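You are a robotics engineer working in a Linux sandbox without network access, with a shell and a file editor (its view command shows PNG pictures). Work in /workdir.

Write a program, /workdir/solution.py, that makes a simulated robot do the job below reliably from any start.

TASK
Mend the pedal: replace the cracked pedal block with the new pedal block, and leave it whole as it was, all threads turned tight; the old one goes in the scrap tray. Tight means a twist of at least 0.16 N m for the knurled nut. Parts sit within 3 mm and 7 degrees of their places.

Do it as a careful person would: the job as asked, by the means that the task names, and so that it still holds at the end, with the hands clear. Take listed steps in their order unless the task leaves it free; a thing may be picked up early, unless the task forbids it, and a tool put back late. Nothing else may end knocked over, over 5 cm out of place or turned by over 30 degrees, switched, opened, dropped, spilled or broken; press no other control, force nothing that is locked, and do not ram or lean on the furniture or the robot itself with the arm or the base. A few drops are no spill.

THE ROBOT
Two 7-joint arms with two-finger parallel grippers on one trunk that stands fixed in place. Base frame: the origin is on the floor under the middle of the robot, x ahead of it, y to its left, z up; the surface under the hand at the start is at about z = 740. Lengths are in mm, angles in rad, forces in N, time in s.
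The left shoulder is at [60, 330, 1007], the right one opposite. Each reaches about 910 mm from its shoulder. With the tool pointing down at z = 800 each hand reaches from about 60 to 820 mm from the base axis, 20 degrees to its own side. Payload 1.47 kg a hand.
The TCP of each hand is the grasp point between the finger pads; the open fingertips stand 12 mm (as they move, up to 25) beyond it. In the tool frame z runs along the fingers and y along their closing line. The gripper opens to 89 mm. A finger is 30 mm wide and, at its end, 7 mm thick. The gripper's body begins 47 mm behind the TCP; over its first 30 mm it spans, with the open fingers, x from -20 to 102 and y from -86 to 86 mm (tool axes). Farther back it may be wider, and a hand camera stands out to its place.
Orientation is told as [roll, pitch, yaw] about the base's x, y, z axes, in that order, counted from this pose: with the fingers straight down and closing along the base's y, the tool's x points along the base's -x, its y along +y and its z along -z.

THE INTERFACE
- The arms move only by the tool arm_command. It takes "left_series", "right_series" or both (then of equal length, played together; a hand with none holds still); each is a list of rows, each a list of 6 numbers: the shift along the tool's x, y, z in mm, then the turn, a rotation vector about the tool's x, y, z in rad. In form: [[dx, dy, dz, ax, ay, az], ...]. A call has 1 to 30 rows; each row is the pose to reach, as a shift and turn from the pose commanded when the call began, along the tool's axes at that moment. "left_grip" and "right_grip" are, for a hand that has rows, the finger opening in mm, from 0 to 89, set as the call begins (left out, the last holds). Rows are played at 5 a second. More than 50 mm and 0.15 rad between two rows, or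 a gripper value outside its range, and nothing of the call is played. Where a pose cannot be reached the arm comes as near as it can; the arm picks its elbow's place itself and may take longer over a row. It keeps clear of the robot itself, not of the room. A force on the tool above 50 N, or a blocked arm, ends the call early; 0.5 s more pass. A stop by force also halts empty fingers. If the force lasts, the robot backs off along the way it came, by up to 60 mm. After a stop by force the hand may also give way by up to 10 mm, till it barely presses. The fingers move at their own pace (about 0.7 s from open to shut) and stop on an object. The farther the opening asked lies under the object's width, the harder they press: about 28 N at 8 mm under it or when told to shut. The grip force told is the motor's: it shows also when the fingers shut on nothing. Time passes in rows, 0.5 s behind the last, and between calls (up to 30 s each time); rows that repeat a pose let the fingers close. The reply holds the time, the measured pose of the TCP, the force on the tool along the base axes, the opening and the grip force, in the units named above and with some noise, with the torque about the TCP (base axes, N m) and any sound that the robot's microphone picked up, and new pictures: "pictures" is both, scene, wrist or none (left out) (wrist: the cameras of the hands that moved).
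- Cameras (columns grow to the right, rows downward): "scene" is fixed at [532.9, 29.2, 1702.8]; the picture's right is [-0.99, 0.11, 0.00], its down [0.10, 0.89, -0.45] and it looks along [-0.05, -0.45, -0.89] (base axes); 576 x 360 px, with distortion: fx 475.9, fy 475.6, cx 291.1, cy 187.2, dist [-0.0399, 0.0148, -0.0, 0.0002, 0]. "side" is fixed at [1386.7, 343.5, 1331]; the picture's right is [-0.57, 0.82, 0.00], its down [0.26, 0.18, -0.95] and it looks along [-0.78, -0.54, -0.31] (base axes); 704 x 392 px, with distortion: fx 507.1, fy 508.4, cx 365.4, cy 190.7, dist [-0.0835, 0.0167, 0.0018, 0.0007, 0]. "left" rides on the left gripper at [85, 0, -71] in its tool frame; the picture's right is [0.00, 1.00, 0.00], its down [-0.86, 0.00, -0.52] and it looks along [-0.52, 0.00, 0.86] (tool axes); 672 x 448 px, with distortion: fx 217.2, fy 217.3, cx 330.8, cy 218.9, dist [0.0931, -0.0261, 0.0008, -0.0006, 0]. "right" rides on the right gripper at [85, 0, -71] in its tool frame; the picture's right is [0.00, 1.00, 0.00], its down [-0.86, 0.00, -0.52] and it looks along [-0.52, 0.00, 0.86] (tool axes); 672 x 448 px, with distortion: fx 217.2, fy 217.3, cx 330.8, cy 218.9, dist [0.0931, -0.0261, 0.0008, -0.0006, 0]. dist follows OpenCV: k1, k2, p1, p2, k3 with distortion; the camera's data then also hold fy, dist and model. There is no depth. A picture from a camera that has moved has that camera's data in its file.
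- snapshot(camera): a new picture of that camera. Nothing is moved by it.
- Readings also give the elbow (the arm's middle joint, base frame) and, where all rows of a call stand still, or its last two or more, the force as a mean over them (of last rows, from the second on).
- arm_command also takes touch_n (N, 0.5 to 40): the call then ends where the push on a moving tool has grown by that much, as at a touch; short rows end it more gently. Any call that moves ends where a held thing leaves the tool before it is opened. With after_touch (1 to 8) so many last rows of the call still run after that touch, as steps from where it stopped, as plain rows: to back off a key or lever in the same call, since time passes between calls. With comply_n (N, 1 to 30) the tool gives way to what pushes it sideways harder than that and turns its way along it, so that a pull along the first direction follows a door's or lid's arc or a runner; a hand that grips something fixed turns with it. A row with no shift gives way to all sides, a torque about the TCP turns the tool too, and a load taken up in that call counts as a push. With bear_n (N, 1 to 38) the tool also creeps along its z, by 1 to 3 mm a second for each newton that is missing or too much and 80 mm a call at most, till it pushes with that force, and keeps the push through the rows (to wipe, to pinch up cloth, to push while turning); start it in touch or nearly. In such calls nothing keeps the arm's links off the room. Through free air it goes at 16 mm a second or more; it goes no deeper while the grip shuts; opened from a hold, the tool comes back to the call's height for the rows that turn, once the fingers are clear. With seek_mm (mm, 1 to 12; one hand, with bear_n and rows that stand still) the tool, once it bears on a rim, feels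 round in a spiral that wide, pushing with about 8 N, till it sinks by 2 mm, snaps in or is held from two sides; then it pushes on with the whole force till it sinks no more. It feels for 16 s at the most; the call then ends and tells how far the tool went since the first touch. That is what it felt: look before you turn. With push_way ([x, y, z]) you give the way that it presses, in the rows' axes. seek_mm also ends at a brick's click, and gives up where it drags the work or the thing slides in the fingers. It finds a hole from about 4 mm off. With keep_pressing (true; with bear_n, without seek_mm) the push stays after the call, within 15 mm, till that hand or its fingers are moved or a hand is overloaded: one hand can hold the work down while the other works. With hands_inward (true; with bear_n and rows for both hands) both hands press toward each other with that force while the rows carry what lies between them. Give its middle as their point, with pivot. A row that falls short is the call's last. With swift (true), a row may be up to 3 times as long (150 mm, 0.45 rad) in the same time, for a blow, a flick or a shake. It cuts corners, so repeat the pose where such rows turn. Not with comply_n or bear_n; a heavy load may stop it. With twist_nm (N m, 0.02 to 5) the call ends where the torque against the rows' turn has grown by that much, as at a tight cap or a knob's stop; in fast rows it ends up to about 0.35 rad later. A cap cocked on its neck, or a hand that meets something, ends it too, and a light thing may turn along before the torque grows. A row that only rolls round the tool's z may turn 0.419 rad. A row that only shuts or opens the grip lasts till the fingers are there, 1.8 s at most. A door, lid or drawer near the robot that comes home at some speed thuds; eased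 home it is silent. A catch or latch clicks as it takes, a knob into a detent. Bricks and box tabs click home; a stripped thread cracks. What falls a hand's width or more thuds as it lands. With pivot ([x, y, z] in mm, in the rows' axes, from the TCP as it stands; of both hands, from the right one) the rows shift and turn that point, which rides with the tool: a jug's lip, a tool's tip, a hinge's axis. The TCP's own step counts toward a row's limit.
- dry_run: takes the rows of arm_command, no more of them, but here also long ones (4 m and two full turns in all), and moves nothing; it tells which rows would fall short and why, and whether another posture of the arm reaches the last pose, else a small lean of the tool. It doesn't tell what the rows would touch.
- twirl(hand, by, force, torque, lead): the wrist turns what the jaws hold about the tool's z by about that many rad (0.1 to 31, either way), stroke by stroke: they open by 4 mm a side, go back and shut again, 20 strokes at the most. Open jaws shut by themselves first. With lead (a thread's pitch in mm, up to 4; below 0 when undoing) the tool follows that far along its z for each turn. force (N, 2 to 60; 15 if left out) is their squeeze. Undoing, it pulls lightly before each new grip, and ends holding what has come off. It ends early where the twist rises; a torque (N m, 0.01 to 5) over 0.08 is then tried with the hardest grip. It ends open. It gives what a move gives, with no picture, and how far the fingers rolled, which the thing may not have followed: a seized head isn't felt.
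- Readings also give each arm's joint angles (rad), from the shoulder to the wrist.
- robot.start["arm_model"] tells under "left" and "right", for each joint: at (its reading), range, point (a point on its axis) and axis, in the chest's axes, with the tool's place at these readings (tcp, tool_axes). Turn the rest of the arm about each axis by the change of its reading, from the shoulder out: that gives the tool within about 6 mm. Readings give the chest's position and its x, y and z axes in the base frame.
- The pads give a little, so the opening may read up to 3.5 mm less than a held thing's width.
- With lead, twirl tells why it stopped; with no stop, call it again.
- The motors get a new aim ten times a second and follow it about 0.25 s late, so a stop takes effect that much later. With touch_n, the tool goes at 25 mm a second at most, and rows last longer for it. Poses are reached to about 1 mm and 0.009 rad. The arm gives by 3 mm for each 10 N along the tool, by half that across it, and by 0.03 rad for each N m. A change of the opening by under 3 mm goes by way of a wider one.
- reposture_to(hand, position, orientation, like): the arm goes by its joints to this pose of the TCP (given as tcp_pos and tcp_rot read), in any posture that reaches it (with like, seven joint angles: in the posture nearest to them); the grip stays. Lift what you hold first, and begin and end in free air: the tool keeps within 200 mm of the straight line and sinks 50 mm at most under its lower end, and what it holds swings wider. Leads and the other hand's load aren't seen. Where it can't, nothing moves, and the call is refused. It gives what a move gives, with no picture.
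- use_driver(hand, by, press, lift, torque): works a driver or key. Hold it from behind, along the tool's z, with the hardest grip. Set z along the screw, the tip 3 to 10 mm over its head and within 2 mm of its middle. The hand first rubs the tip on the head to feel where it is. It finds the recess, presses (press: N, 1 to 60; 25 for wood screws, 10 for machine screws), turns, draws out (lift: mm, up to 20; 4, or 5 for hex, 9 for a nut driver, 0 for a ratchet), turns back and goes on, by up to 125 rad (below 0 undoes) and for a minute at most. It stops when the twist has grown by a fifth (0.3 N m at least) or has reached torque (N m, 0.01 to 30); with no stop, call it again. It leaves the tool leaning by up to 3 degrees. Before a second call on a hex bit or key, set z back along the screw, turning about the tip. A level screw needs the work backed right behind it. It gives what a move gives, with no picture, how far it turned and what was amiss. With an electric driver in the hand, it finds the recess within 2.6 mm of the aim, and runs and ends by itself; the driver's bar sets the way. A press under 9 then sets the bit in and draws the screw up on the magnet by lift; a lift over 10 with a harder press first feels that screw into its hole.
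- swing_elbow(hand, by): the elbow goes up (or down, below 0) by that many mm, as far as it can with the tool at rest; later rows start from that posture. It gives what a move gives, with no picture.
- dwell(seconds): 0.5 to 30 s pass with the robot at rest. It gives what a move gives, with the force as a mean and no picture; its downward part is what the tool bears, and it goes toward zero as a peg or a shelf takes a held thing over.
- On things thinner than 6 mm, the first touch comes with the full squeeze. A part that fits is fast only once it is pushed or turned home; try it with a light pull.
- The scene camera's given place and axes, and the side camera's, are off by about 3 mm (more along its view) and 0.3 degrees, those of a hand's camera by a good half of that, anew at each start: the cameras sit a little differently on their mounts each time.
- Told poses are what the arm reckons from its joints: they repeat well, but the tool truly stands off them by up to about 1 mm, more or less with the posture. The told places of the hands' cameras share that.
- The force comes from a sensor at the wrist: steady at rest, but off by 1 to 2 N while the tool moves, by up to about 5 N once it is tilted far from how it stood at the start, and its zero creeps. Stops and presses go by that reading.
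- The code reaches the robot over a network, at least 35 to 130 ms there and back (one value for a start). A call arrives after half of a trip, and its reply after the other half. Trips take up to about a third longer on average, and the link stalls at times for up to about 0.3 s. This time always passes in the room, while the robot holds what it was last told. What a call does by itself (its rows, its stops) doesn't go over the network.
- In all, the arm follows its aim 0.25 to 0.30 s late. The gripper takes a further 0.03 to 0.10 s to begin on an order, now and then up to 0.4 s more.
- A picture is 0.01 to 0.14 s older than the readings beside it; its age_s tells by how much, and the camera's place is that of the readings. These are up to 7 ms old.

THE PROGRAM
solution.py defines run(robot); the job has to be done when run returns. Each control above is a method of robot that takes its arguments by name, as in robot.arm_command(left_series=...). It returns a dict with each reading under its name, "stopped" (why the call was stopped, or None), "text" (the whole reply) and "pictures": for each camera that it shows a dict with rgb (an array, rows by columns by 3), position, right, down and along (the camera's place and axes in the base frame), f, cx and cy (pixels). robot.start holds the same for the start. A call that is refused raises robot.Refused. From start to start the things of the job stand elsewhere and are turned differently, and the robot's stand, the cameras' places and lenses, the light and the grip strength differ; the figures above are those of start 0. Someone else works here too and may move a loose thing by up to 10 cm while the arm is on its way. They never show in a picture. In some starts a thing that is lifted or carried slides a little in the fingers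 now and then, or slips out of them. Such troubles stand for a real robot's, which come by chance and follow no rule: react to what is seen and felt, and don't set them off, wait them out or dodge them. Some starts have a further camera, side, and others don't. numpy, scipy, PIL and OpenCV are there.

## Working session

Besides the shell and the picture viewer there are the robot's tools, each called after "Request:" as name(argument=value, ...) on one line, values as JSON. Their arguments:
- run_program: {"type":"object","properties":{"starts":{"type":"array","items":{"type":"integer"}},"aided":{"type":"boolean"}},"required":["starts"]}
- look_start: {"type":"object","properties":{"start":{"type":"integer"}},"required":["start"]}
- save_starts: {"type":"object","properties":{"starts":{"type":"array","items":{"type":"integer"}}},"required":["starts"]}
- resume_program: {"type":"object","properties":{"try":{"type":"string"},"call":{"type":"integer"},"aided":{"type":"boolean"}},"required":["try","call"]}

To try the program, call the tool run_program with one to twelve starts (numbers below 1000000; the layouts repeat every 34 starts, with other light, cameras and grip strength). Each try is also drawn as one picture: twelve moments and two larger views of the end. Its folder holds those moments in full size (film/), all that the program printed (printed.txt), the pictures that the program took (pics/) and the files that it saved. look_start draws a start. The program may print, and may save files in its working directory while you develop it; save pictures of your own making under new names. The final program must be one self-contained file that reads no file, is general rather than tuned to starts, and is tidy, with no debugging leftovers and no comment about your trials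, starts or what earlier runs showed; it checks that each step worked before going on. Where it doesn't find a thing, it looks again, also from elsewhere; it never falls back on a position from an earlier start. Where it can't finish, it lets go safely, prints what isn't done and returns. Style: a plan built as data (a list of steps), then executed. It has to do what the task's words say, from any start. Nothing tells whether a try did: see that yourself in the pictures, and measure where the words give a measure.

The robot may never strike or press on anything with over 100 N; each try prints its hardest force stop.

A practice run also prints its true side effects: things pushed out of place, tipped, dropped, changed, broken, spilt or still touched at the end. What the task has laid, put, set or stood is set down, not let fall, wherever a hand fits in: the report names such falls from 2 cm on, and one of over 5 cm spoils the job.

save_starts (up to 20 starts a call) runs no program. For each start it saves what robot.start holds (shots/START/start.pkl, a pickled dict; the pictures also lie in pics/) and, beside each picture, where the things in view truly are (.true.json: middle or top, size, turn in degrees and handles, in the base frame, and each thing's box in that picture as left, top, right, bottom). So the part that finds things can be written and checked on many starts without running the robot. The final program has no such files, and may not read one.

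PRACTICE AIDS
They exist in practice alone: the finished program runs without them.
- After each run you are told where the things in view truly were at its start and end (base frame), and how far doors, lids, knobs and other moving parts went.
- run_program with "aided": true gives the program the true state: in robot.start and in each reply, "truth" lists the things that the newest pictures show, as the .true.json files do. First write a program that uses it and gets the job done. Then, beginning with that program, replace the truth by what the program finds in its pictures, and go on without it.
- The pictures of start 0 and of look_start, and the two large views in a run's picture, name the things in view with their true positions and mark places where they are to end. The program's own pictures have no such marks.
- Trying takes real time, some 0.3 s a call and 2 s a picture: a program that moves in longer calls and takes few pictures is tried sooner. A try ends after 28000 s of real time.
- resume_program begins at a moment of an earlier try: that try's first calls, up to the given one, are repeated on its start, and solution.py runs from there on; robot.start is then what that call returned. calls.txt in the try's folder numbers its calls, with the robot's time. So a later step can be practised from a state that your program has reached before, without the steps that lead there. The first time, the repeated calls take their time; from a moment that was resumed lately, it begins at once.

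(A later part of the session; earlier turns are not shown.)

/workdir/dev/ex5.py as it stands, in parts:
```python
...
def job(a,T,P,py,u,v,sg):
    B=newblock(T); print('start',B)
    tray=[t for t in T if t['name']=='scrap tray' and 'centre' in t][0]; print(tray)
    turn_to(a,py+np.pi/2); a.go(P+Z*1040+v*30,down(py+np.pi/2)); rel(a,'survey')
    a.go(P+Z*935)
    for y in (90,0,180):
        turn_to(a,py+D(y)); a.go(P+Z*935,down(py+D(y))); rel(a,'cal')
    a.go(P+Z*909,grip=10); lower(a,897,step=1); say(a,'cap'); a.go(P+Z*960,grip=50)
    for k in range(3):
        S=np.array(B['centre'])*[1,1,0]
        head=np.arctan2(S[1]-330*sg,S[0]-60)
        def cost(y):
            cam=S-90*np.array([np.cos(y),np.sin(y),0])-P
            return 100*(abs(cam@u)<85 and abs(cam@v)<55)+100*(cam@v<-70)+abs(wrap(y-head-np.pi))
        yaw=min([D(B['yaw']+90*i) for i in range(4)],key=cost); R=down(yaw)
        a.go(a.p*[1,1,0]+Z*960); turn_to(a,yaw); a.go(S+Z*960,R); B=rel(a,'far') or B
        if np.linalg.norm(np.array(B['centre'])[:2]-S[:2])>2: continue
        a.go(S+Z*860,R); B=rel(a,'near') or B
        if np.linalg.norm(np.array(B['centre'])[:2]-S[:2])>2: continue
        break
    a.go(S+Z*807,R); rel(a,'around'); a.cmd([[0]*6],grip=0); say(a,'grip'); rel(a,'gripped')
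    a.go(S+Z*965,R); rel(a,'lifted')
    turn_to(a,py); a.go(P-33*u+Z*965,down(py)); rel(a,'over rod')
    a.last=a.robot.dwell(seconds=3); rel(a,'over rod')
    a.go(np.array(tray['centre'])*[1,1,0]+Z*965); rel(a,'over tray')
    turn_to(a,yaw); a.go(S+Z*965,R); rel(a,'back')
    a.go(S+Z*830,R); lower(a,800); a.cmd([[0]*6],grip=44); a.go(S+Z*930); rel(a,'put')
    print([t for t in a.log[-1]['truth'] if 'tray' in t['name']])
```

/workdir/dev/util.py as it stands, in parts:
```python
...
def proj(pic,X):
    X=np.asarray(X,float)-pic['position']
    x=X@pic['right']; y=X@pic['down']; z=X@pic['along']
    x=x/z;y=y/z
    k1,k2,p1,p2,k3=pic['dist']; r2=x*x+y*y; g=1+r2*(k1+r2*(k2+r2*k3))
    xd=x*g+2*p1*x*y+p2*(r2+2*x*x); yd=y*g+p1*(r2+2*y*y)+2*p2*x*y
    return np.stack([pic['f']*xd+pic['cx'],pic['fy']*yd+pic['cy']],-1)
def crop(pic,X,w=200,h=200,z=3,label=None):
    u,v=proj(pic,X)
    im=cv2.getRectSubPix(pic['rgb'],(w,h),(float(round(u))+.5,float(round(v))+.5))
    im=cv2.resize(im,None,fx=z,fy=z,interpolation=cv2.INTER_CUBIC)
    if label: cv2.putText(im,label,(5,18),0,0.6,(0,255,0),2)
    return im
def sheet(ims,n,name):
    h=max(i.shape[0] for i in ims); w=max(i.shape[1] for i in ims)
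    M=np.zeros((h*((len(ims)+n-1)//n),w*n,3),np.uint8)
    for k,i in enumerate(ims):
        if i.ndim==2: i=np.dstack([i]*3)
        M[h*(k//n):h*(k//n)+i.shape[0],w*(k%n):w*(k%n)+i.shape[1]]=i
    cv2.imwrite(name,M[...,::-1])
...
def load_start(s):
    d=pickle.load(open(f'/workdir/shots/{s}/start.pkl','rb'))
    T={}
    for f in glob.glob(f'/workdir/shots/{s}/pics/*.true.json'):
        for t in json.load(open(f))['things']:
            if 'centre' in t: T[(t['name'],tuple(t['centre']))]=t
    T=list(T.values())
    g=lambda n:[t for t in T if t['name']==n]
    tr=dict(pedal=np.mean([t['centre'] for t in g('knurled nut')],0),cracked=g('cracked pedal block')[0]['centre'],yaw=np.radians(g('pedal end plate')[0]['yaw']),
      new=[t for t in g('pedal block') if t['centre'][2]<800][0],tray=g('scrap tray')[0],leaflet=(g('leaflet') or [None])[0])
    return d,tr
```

View /workdir/start0/pics/000_scene.png

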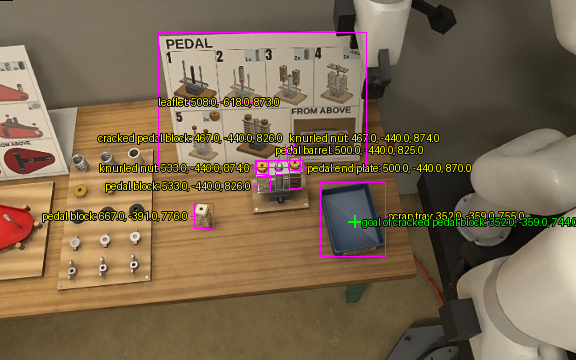

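```bash
cd /workdir/dev && cat > v1.py <<'E'
from util import *
L=pickle.load(open('../runs/008_start5/log.pkl','rb'))
for i,l in enumerate(L): print(i,l['tag'],np.round(l['p']),round(l['w'],1),end=' | ')
ims=[]
for i in [0,1,2,4,5,6,13,14,15,16,17,18]:
    im=L[i]['pic']['rgb'].copy(); cv2.putText(im,f"{i} {L[i]['tag']}",(5,18),0,0.6,(0,255,0),2); ims.append(im)
sheet(ims,3,'a.png')
E
python v1.py
```

```text
0 nut in hand [582. 102. 929.] 22.1 | 1 low [502. 234. 779.] 22.1 | 2 released [503. 235. 775.] 35.9 | 3 lies [501. 233. 830.] 35.9 | 4 lies [503. 233. 930.] 35.9 | 5 nut in hand [535.  56. 929.] 22.1 | 6 low [459. 192. 780.] 21.6 | 7 released [460. 191. 777.] 35.9 | 8 lies [458. 191. 830.] 35.9 | 9 lies [460. 191. 931.] 35.9 | 10 far [558.  79. 930.] 27.9 | 11 near [558.  77. 938.] 27.9 | 12 around [558.  77. 893.] 27.9 | 13 gripped [558.  77. 892.] 17.2 | 14 held [558.  78. 940.] 17.2 | 15 low [410. 142. 775.] 17.2 | 16 released [410. 141. 770.] 30.0 | 17 lies [410. 141. 829.] 30.0 | 18 lies [410. 142. 931.] 30.0 | 19 far [536.  56. 930.] 35.9 | 20 near [535.  54. 904.] 35.9 | 21 around [535.  54. 857.] 35.9 | 22 gripped [535.  54. 857.] 23.9 | 23 held [535.  54. 960.] 23.9 | 24 low [385.   0. 817.] 23.9 | 25 released [385.   0. 811.] 40.3 | 26 lies [385.   1. 831.] 40.3 | 27 lies [385.  -0. 929.] 40.3 | 28 far [668. 191. 929.] 44.1 | 29 near [668. 194. 853.] 44.3 | 30 around [667. 193. 806.] 44.3 | 31 gripped [667. 193. 806.] 23.9 | 32 held [666. 194. 959.] 23.9 | 33 over rod [536.  54. 960.] 23.9 | 34 over rod [535.  54. 947.] 23.9 | 35 rod [535.  55. 925.] 23.9 | 36 down [535.  54. 856.] 23.9 | 37 placed [535.  55. 936.] 36.3 | 38 far [411. 142. 935.] 28.3 | 39 near [410. 142. 816.] 28.3 | 40 around [410. 141. 769.] 28.3 | 41 gripped [410. 142. 769.] 17.2 | 42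 held [409. 142. 935.] 17.2 | 43 over studs [558.  79. 935.] 17.2 | 44 over studs [559.  78. 908.] 17.2 | 45 plate down [559.  78. 891.] 17.2 | 46 placed [559.  78. 935.] 27.9 | 47 far [460. 192. 934.] 35.9 | 48 near [460. 191. 819.] 35.9 | 49 around [459. 191. 773.] 35.9 | 50 gripped [459. 191. 773.] 21.6 | 51 held [459. 191. 946.] 21.6 | 52 over stud [536.  54. 945.] 21.6 | 53 over stud [535.  54. 914.] 21.6 | 54 on stud [536.  54. 904.] 21.6 | 55 first [536.  54. 903.] 21.6 | 56 seated [535.  54. 903.] 21.6 | 57 tight [535.  54. 896.] 22.1 | 58 far [502. 234. 940.] 35.9 | 59 near [501. 234. 818.] 35.9 | 60 around [502. 234. 773.] 35.9 | 61 gripped [502. 233. 773.] 22.1 | 62 held [502. 233. 945.] 22.1 | 63 over stud [582. 102. 946.] 22.1 | 64 over stud [582. 101. 915.] 22.1 | 65 on stud [583. 100. 905.] 21.6 | 66 first [583. 101. 904.] 21.6 | 67 seated [583. 102. 903.] 21.6 | 68 tight [582. 102. 897.] 22.1 | 69 end [559.  78. 961.] 31.3 | 
```

View /workdir/dev/a.png

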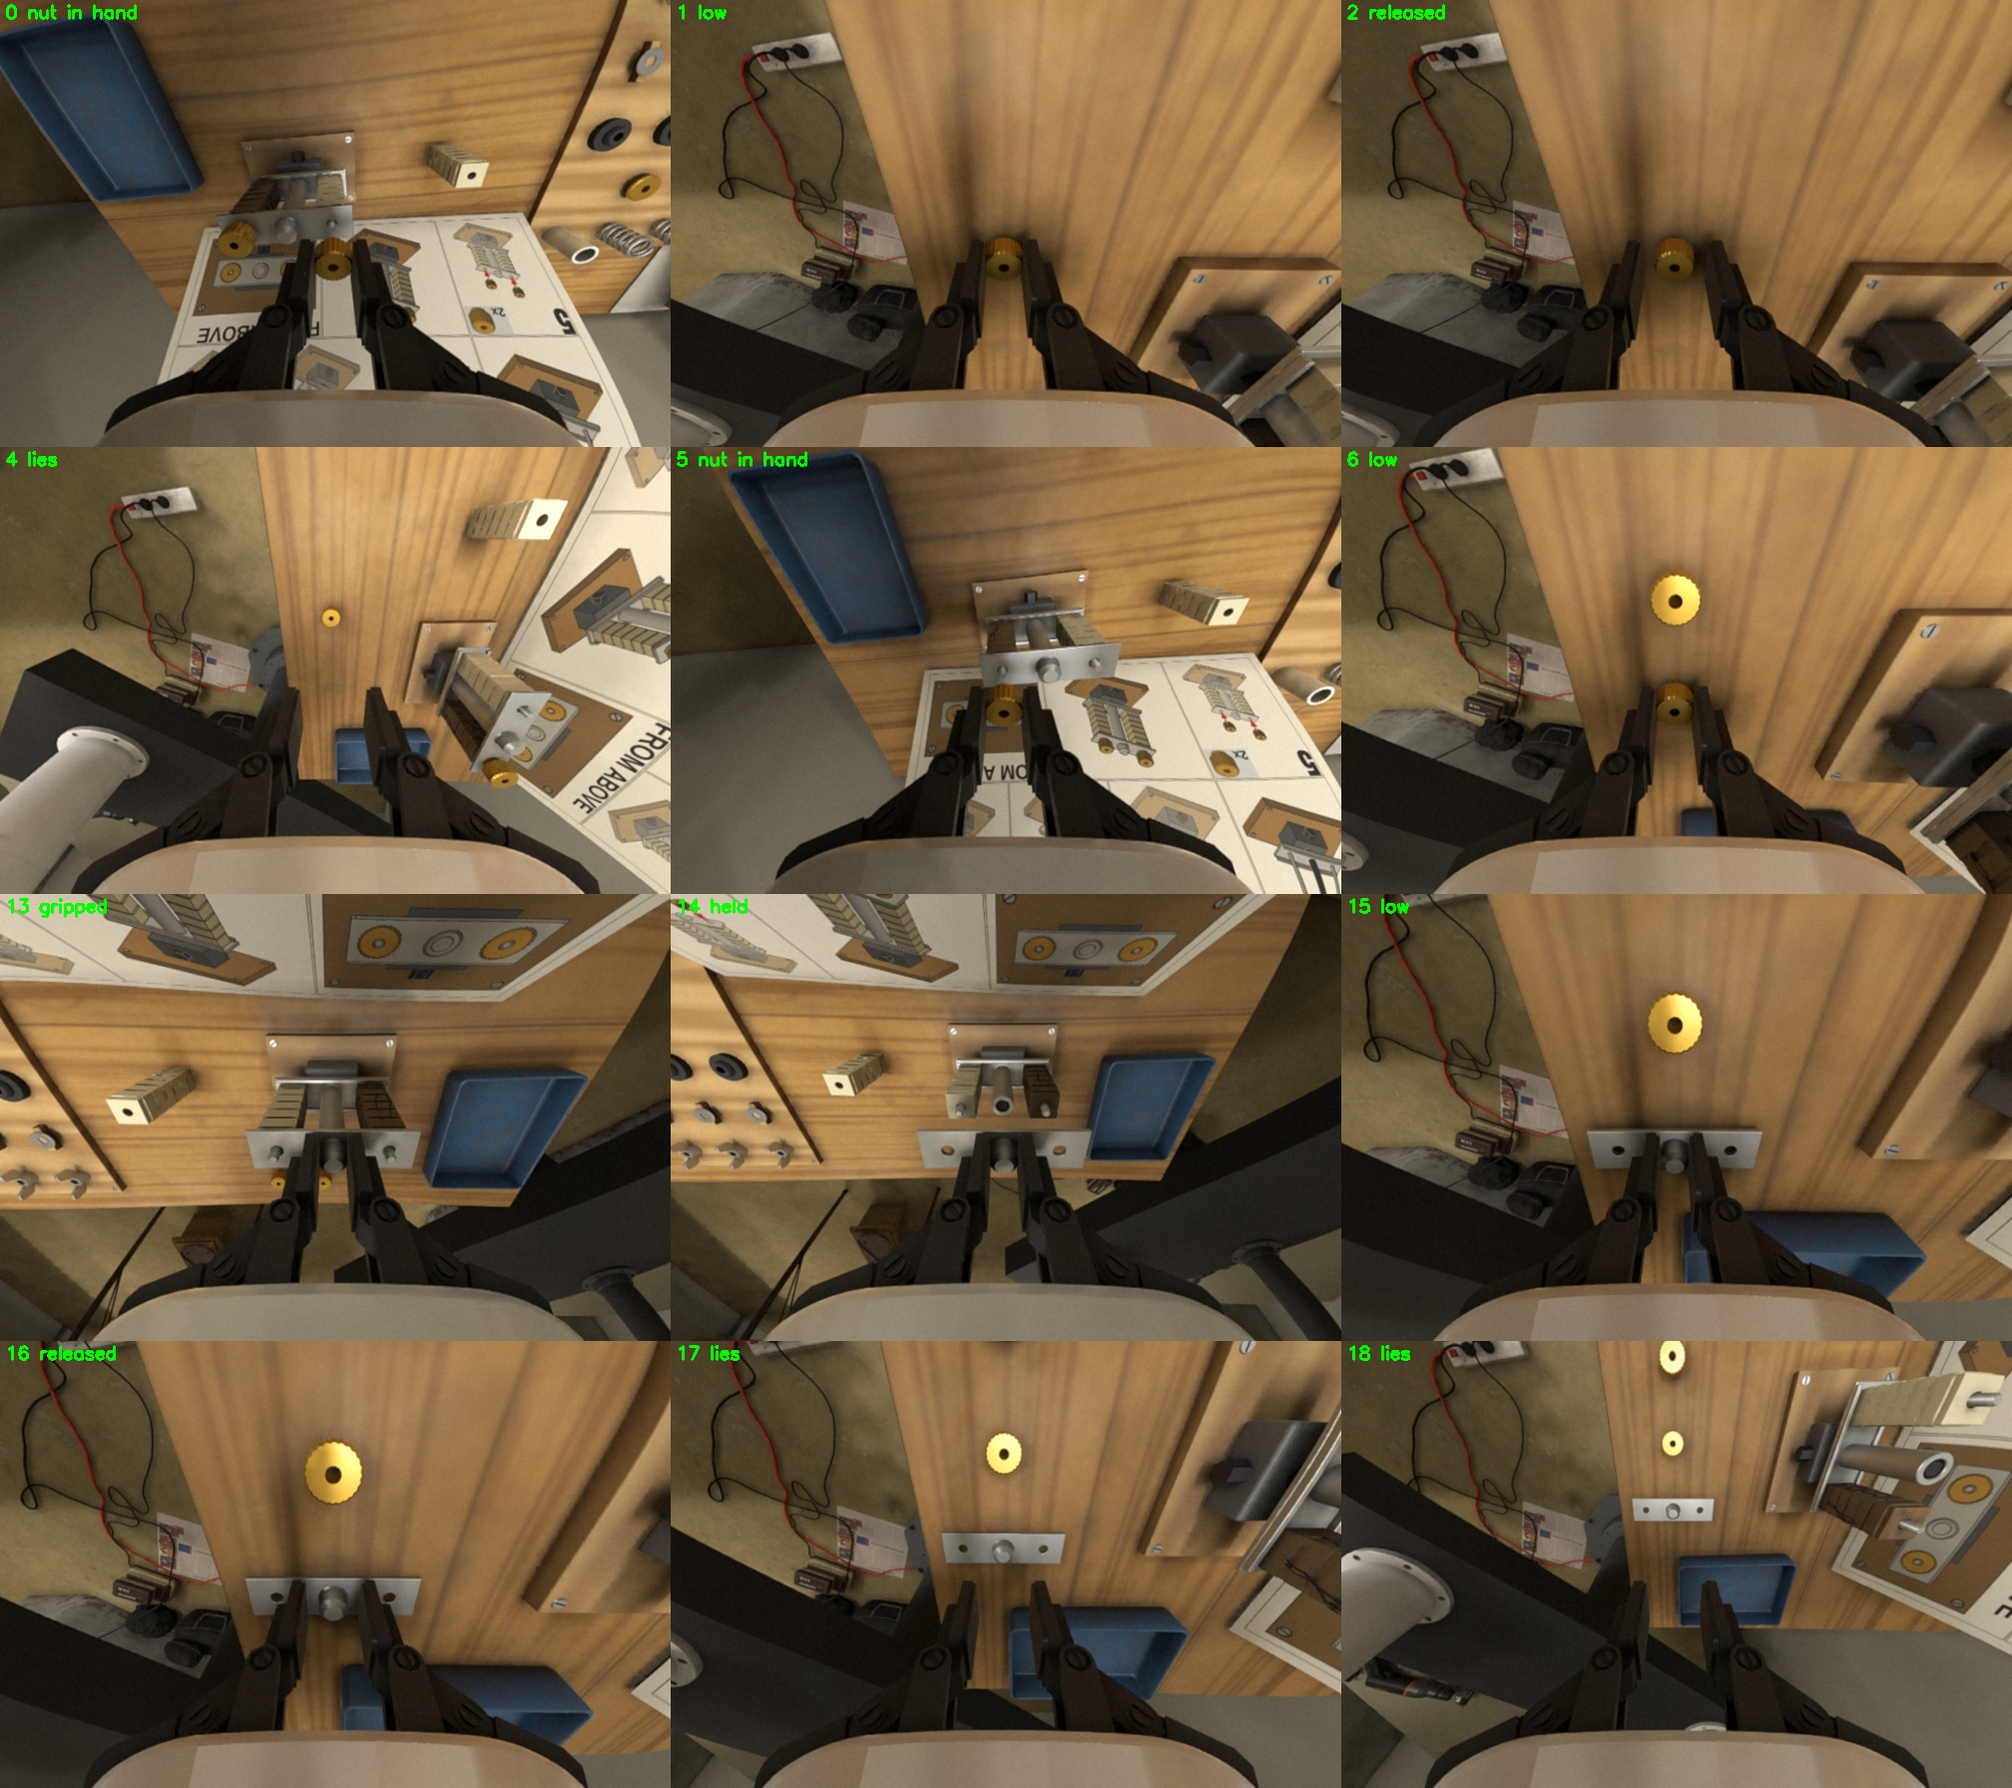

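```bash
cd /workdir/dev && cat > v2.py <<'E'
from util import *
ims=[];ims2=[]
for f in sorted(glob.glob('../runs/011_*/log.pkl')):
    L=pickle.load(open(f,'rb'))
    im=L[0]['pic']['rgb'].copy(); cv2.putText(im,f[12:20]+L[0]['tag'],(5,18),0,0.6,(0,255,0),2); ims.append(im)
    P=np.mean([t['centre'] for t in L[0]['truth'] if t['name']=='knurled nut'],0)
    for l in L[1:4]: ims2.append(crop(l['pic'],P,110,110,2,f[17:19]))
sheet(ims,3,'a.png'); sheet(ims2,9,'b.png')
E
python v2.py
```

```text
(no output)
```

View /workdir/dev/a.png

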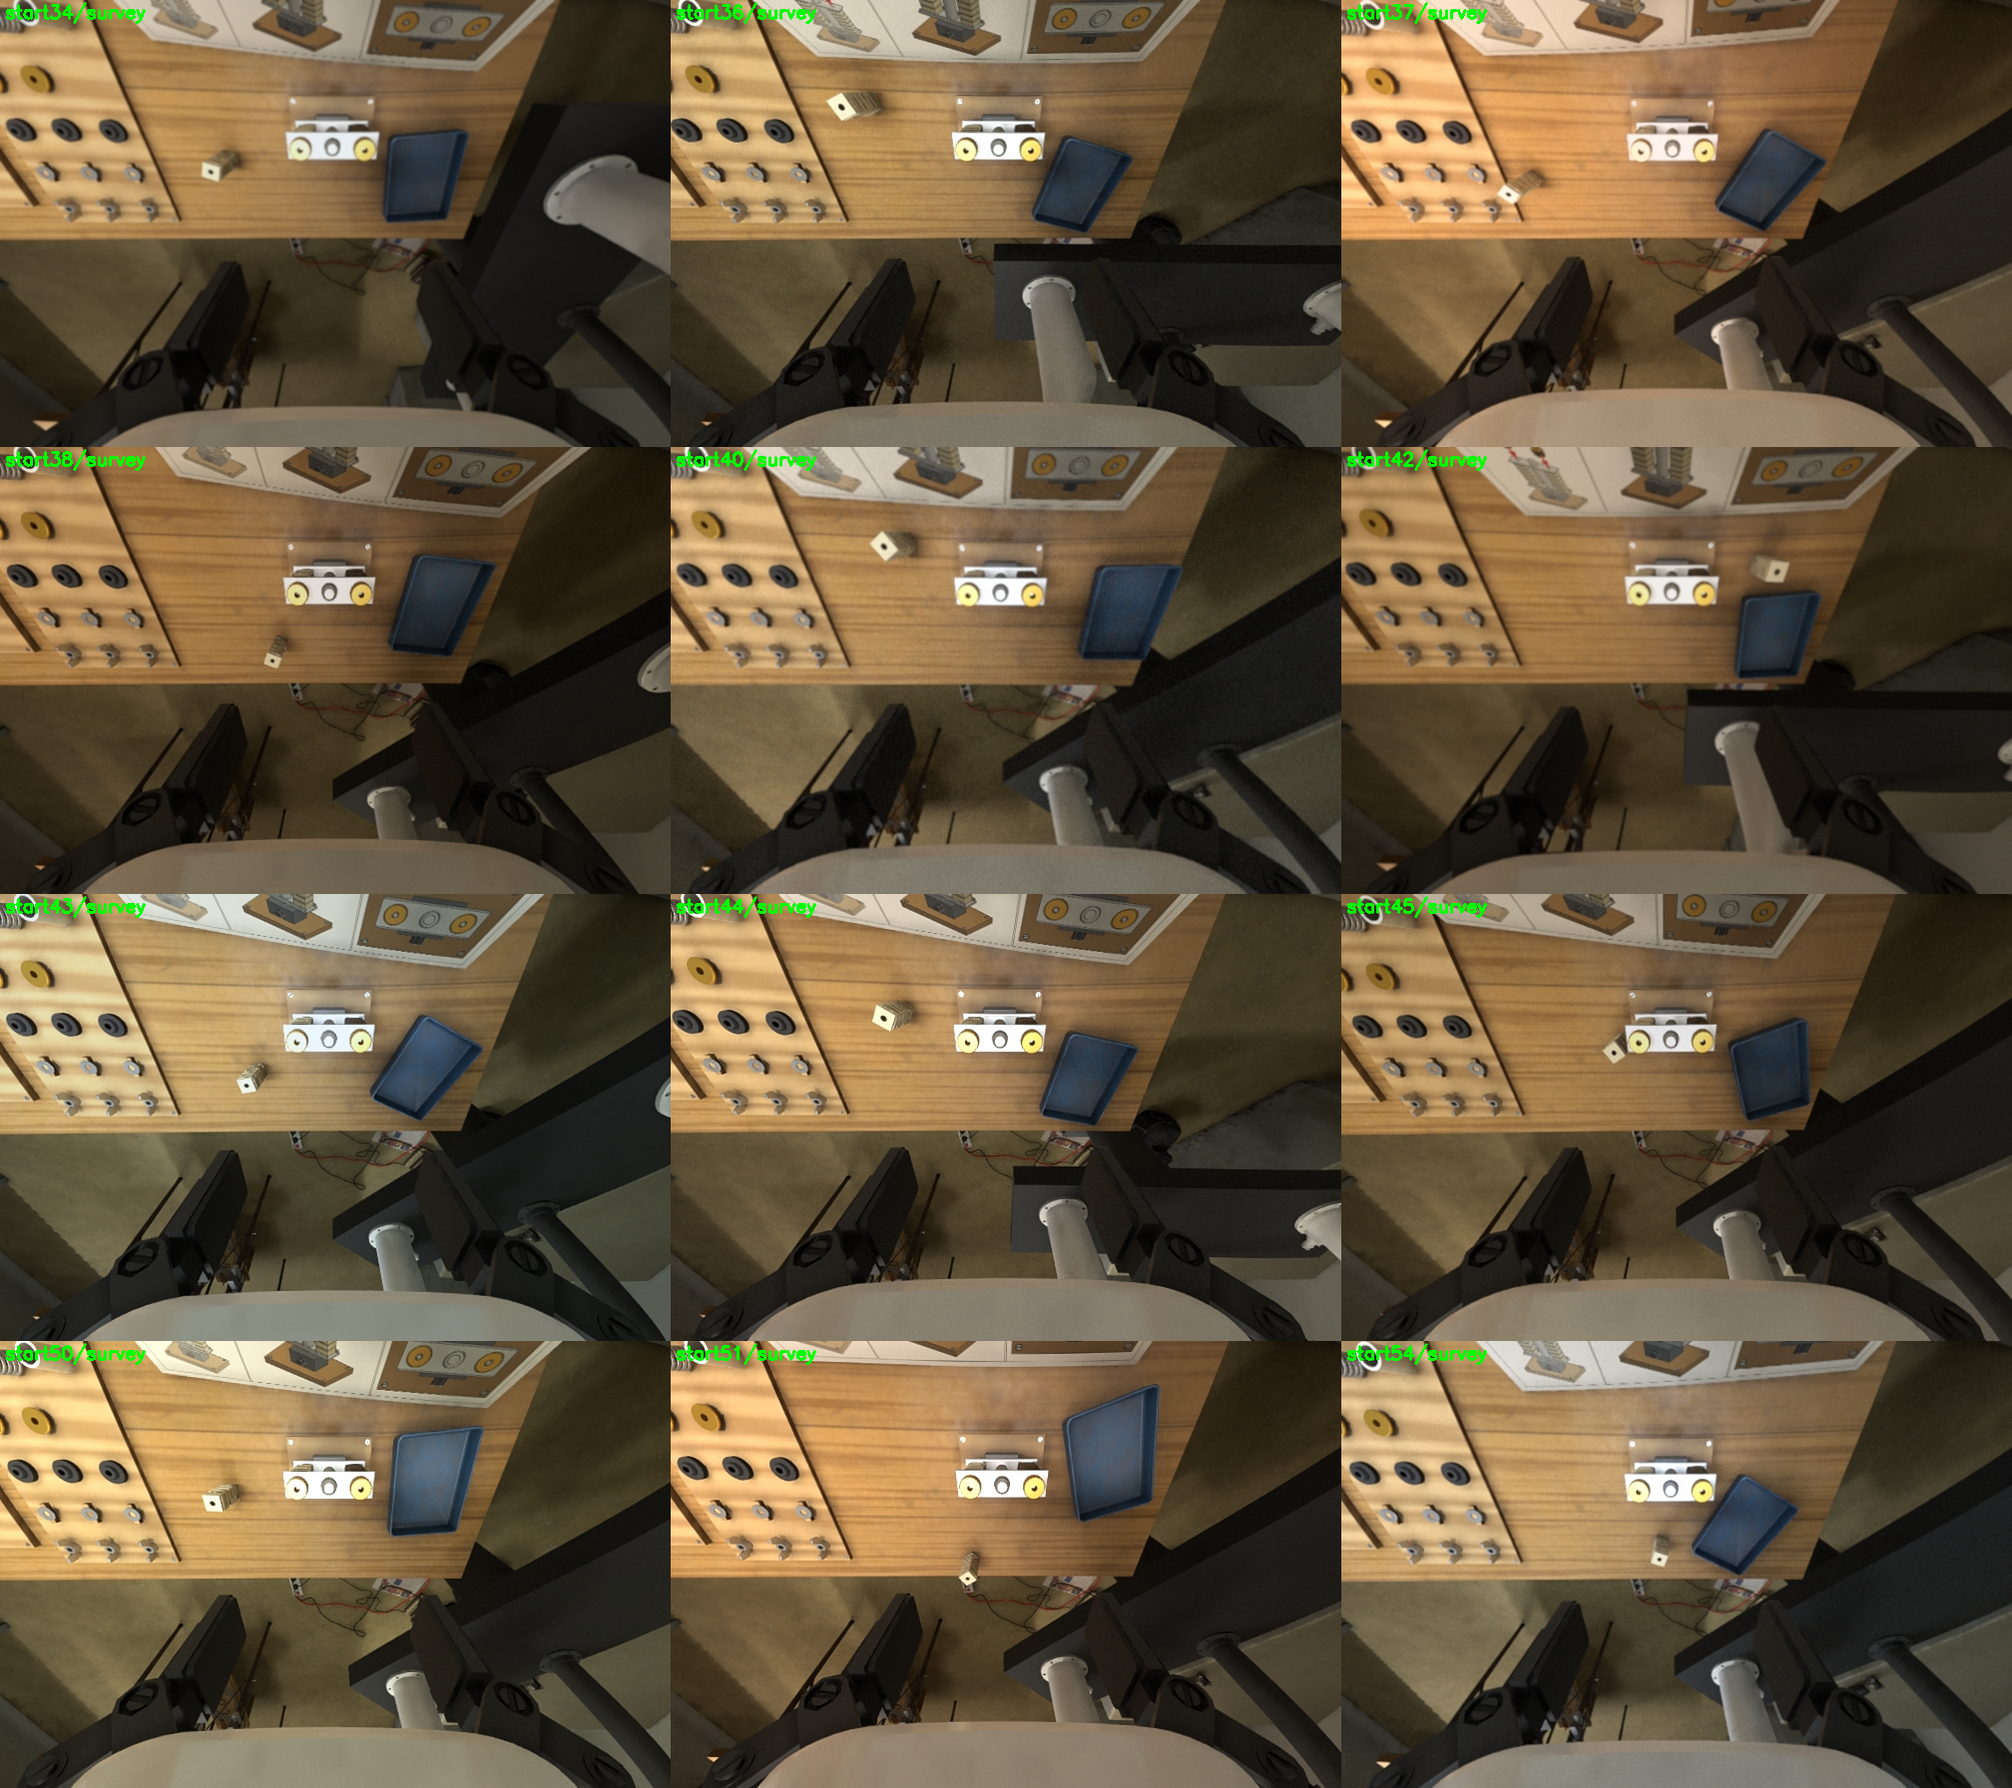

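View /workdir/dev/b.png

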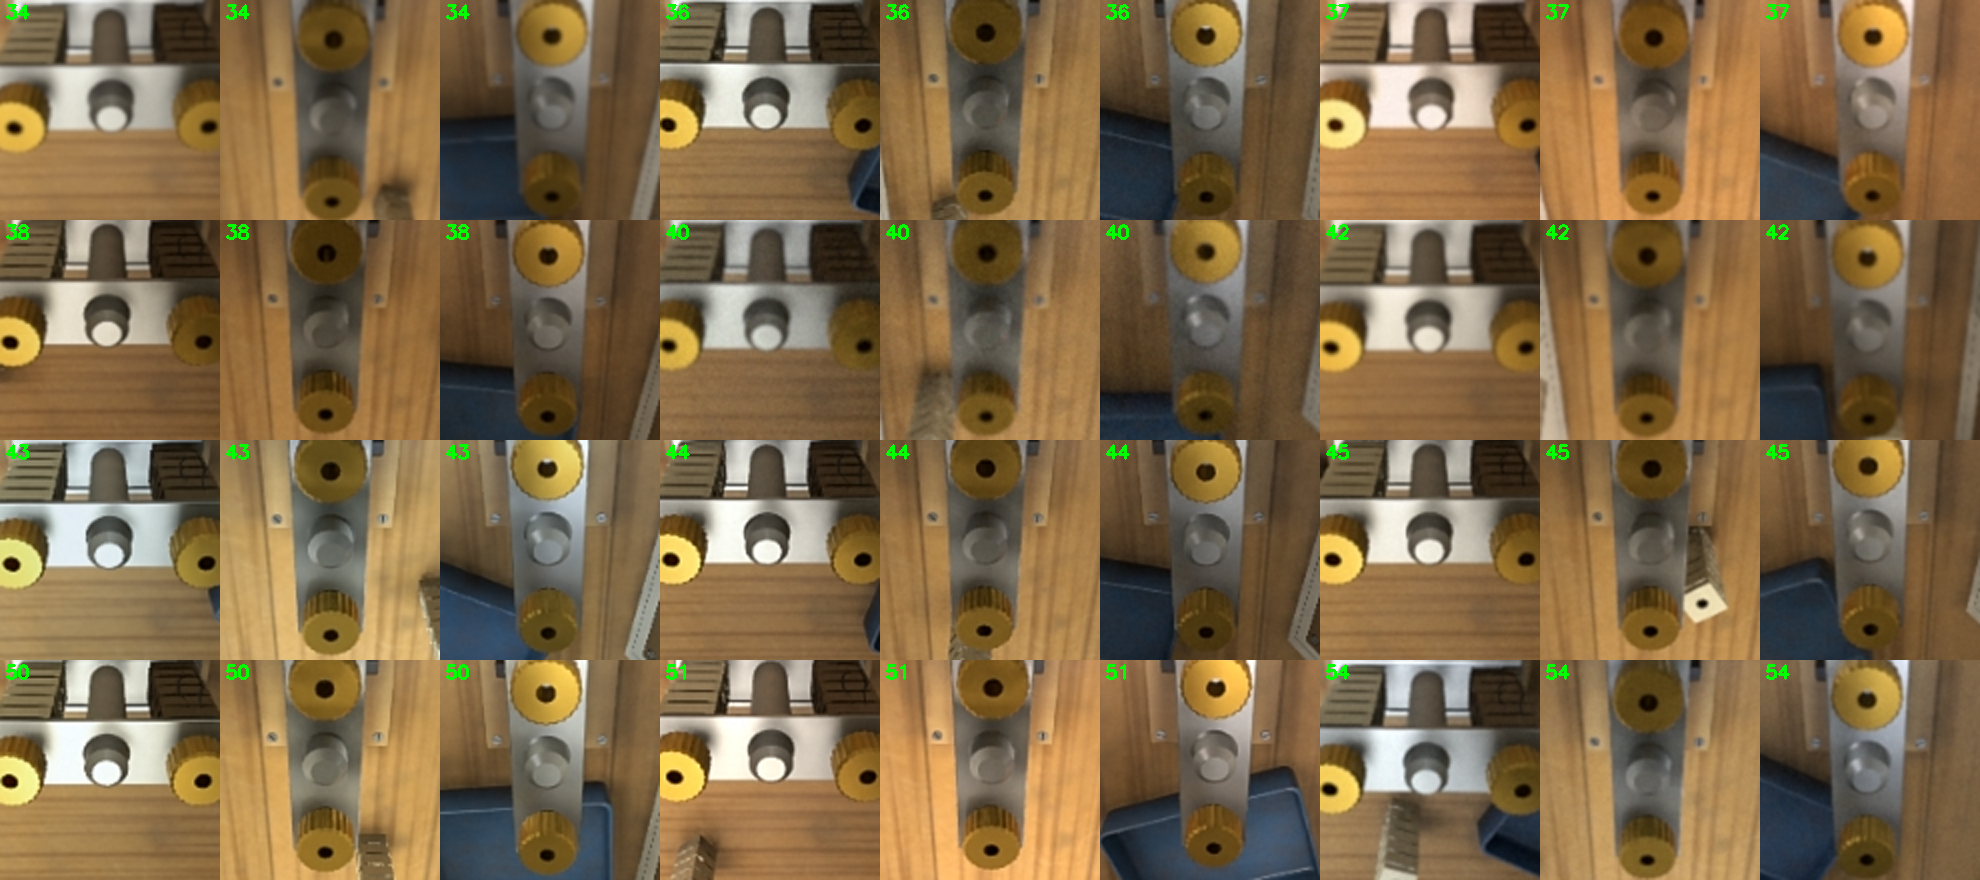

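```bash
cd /workdir/dev && cat > c1.py <<'E'
from util import *
def col(pic,X):
    uv=proj(pic,np.array(X,float)).reshape(-1,2)
    im=pic['rgb'].astype(np.float32)
    c=np.median([cv2.getRectSubPix(im,(3,3),(float(u),float(v))).reshape(-1,3).mean(0) for u,v in uv],0)+4
    return np.array([np.log(c[0]/c[1]),np.log(c[1]/c[2]),c[1]])
Z=np.array([0,0,1.])
for f in sorted(glob.glob('../runs/011_*/log.pkl')):
    L=pickle.load(open(f,'rb')); s=int(f[17:19]); d,T=load_start(s%34)
    P=T['pedal']*[1,1,0]; py=T['yaw']+np.pi; u=np.array([np.cos(py),np.sin(py),0]); v=np.cross(Z,u)
    B=np.array(T['new']['centre'])*[1,1,0]; Tr=np.array(T['tray']['centre'])*[1,1,0]
    ring=np.array([[7*np.cos(a),7*np.sin(a),0] for a in np.arange(8)*np.pi/4])
    for k in (0,2):
        pic=L[k]['pic']
        w=col(pic,[P+a*u+b*v+Z*740 for a in (100,140,180) for b in (60,120,180)])
        o=[w]+[col(pic,X)-[w[0],w[1],0] for X in (P+33*u+ring+Z*883,P-33*u+ring+Z*883,[P+a*u+b*v+Z*865 for a in (-15,15) for b in (-10,10)],B+ring*1.1+Z*812,[Tr+Z*744],[P+a*u-b*v+Z*765 for a in (-20,0,20) for b in (125,130)],[P+a*u+300*v+Z*740 for a in (60,100,140)])]
        print(s,k,' | '.join('%5.2f %5.2f %3.0f'%tuple(x) for x in o))
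print('wood | nut+ | nut- | steel | cream | tray | paper? | floor')
E
python c1.py
```

```text
34 0  0.24  0.48 132 | -0.26 -0.31 240 | -0.17  0.02 218 | -0.27 -0.49 241 | -0.22 -0.33 229 | -0.46 -0.67  55 | -0.19 -0.37 166 | -0.09 -0.03  53
34 2  0.27  0.51 130 |  0.02  0.50  84 |  0.02  0.49  73 | -0.13 -0.36  84 | -0.24 -0.35 217 | -0.48 -0.68  71 | -0.21 -0.41 159 | -0.08 -0.03  47
36 0  0.23  0.48 142 | -0.23 -0.14 257 | -0.13  0.18 234 | -0.23 -0.48 258 | -0.21 -0.31 241 | -0.44 -0.65  59 | -0.19 -0.37 183 | -0.09 -0.05  66
36 2  0.25  0.51 133 |  0.03  0.50  88 |  0.02  0.58  66 | -0.20 -0.37  90 | -0.23 -0.35 239 | -0.44 -0.68  66 | -0.21 -0.40 152 | -0.06 -0.03  51
37 0  0.32  0.48 158 | -0.26 -0.36 246 | -0.24 -0.07 239 | -0.27 -0.46 247 | -0.28 -0.37 250 | -0.47 -0.62  68 | -0.18 -0.33 184 | -0.08  0.01  80
37 2  0.32  0.52 149 |  0.05  0.52 105 |  0.07  0.62  78 | -0.17 -0.35 107 | -0.26 -0.39 240 | -0.44 -0.65  62 | -0.18 -0.35 164 | -0.05 -0.02  64
38 0  0.29  0.52 115 | -0.26 -0.14 223 | -0.14  0.16 196 | -0.27 -0.49 224 | -0.20 -0.29 191 | -0.55 -0.70  50 | -0.15 -0.25  77 | -0.11 -0.01  57
38 2  0.29  0.59 115 |  0.04  0.51  80 |  0.05  0.71  53 | -0.21 -0.40  80 | -0.02 -0.07  17 | -0.50 -0.71  44 | -0.21 -0.43  59 | -0.07  0.00  44
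40 0  0.23  0.43 137 | -0.23 -0.06 257 | -0.10  0.24 224 | -0.23 -0.43 258 | -0.19 -0.27 235 | -0.59 -0.66  61 | -0.19 -0.35 180 | -0.09  0.01  62
40 2  0.25  0.45 133 |  0.03  0.52  91 |  0.02  0.58  68 | -0.21 -0.35  92 | -0.20 -0.29 228 | -0.04 -0.12  46 | -0.21 -0.34 146 | -0.08  0.04  55
42 0  0.28  0.52 121 | -0.25 -0.15 237 | -0.14  0.15 211 | -0.27 -0.51 241 | -0.19 -0.31 176 | -0.52 -0.70  62 | -0.15 -0.23  98 | -0.08 -0.05  58
42 2  0.30  0.54 131 |  0.03  0.51  87 |  0.03  0.54  77 | -0.18 -0.34  90 | -0.20 -0.28 153 | -0.50 -0.68  63 | -0.16 -0.22  86 | -0.07 -0.03  57
43 0  0.16  0.38 162 | -0.20 -0.36 250 | -0.20 -0.09 250 | -0.20 -0.41 250 | -0.19 -0.34 245 | -0.49 -0.63  83 | -0.18 -0.33 208 | -0.10 -0.00  71
43 2  0.18  0.42 171 |  0.03  0.51 117 |  0.04  0.58  83 | -0.22 -0.35 122 | -0.18 -0.41 258 | -0.49 -0.67  78 | -0.19 -0.37 204 | -0.08 -0.00  64
44 0  0.24  0.45 149 | -0.24 -0.19 258 | -0.20  0.22 249 | -0.24 -0.45 259 | -0.23 -0.28 255 | -0.47 -0.64  70 | -0.19 -0.35 187 | -0.11 -0.02  79
44 2  0.27  0.49 135 |  0.01  0.44  94 |  0.02  0.49  75 | -0.23 -0.39  98 | -0.19 -0.30 220 | -0.49 -0.68  58 | -0.21 -0.38 157 | -0.09 -0.05  61
45 0  0.27  0.50 129 | -0.26 -0.13 231 | -0.14  0.15 206 | -0.26 -0.50 232 | -0.21 -0.31 203 | -0.52 -0.70  49 |  0.03  0.10  81 | -0.10 -0.09  67
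45 2  0.27  0.51 136 |  0.04  0.50  96 |  0.04  0.60  69 | -0.21 -0.38  98 | -0.21 -0.30 224 | -0.43 -0.67  42 | -0.19 -0.37 107 | -0.07 -0.04  58
50 0  0.23  0.49 165 | -0.23 -0.45 259 | -0.23 -0.04 258 | -0.23 -0.49 259 | -0.23 -0.40 258 | -0.46 -0.65 104 | -0.17 -0.28 136 | -0.11 -0.06  87
50 2  0.23  0.55 166 |  0.03  0.45 118 |  0.04  0.44 107 | -0.20 -0.40 120 | -0.23 -0.45 258 | -0.49 -0.72  95 | -0.12 -0.38 142 | -0.09 -0.07  73
51 0  0.28  0.49 157 | -0.28 -0.23 258 | -0.22  0.15 244 | -0.27 -0.48 252 | -0.22 -0.31 207 | -0.44 -0.66  97 | -0.19 -0.36 185 | -0.10 -0.02  70
51 2  0.31  0.50 169 |  0.03  0.47 114 |  0.03  0.56  87 | -0.22 -0.37 118 | -0.30 -0.30 257 | -0.39 -0.60  80 | -0.21 -0.37 215 | -0.08  0.01  63
54 0  0.20  0.38 155 | -0.20 -0.17 258 | -0.16  0.22 246 | -0.20 -0.38 259 | -0.18 -0.27 227 | -0.47 -0.63  79 | -0.21 -0.29  82 | -0.11 -0.03  70
54 2  0.21  0.40 150 |  0.03  0.48 101 |  0.04  0.60  72 | -0.15 -0.26 106 | -0.19 -0.28 208 | -0.44 -0.62  73 | -0.06 -0.15  77 | -0.10 -0.01  57
wood | nut+ | nut- | steel | cream | tray | paper? | floor
```

```bash
cd /workdir/dev && cat > v3.py <<'E'
from util import *
def top(pic,c,z,half,res):
    g=(np.arange(int(2*half/res)+1)*res-half)
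    X=np.stack([*np.meshgrid(c[0]+g,c[1]+g),np.full((len(g),len(g)),z)],-1)
    uv=proj(pic,X).astype(np.float32)
    return cv2.remap(pic['rgb'],uv[...,0],uv[...,1],cv2.INTER_CUBIC)
ims=[]
for s in range(34):
    d,T=load_start(s)
    for c in ('scene','side','left','right'):
        im=top(d['pictures'][c],T['pedal'],880,75,1.0); cv2.putText(im,f'{s}{c[:2]}',(2,12),0,0.4,(0,255,0),1); ims.append(im)
sheet(ims,12,'a.png')
E
python v3.py
```

```text
(no output)
```

View /workdir/dev/a.png

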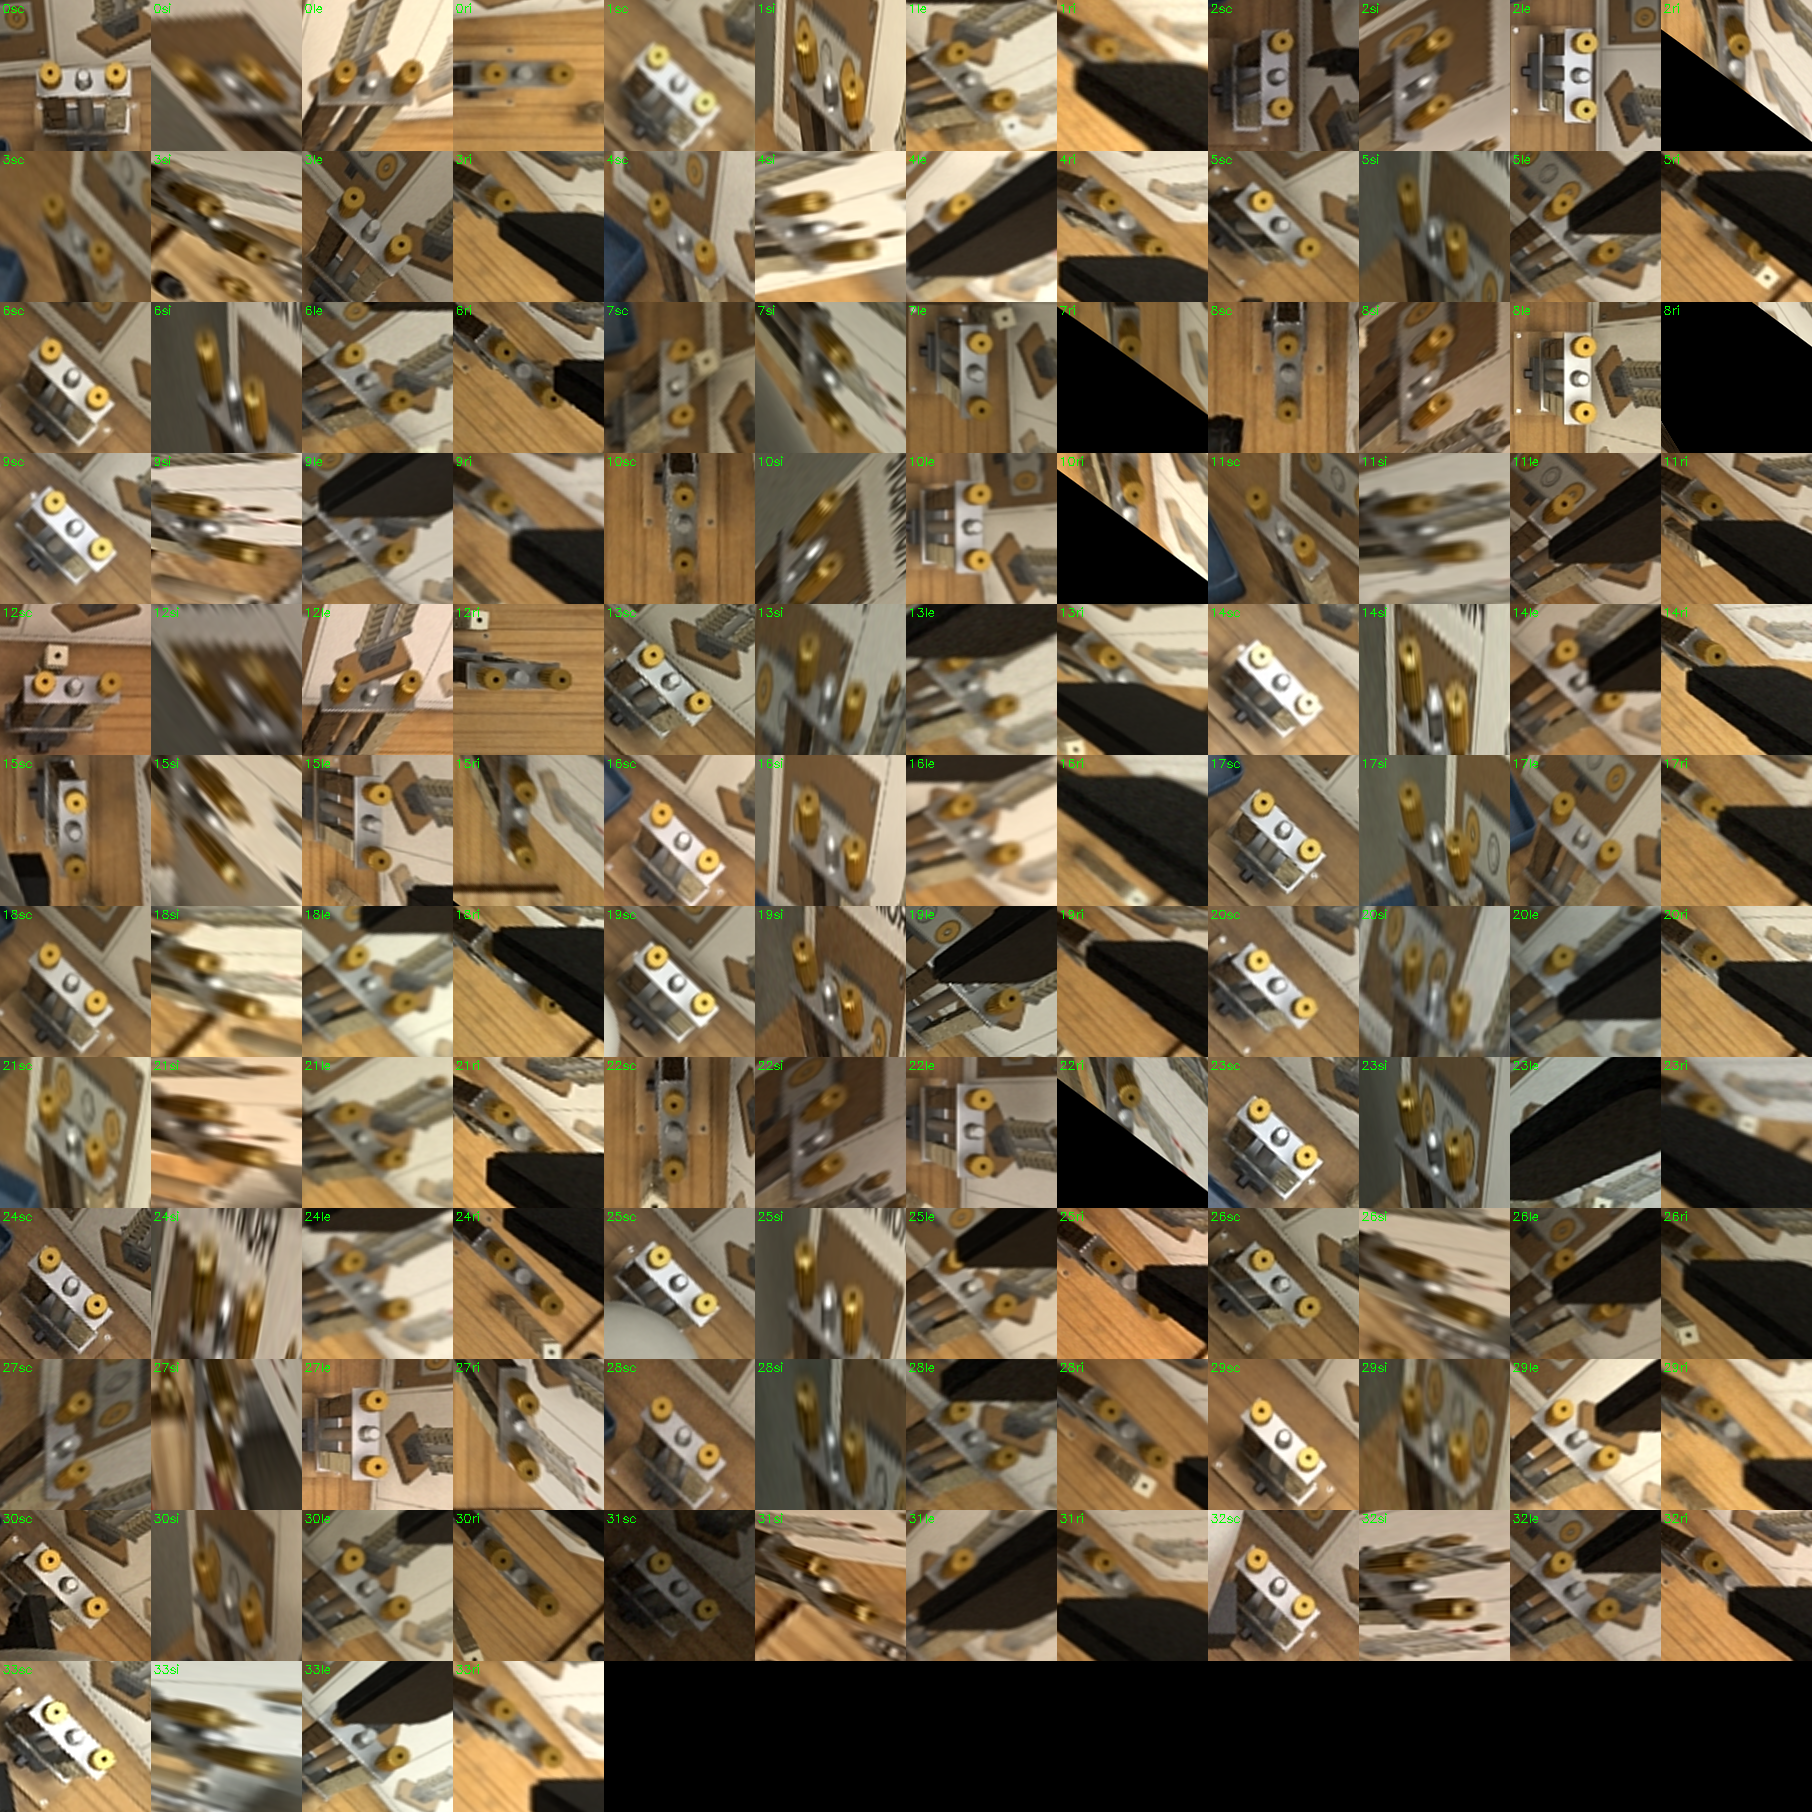

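```bash
cd /workdir/dev && cat > v4.py <<'E'
from util import *
ims=[]
def c(l,t):
    im=cv2.resize(l['pic']['rgb'][165:315,272:392],None,fx=2,fy=2,interpolation=cv2.INTER_CUBIC); im=(255*(im/255.)**0.7).astype(np.uint8); cv2.putText(im,t,(3,14),0,0.5,(0,255,0),1); ims.append(im)
L=pickle.load(open('../runs/008_start5/log.pkl','rb'))
for i in [0,5,48,49,50,51,52,53,20,21,22,23,29,30,31,32]: c(L[i],f"{i} {L[i]['tag']}")
for s in (34,40,43,51):
    L=pickle.load(open(f'../runs/011_start{s}/log.pkl','rb'))
    for l in L:
        if l['tag'] in ('gripped','lifted','over tray','back'): c(l,f"{s} {l['tag']}")
sheet(ims,8,'a.png')
E
python v4.py
```

```text
(no output)
```

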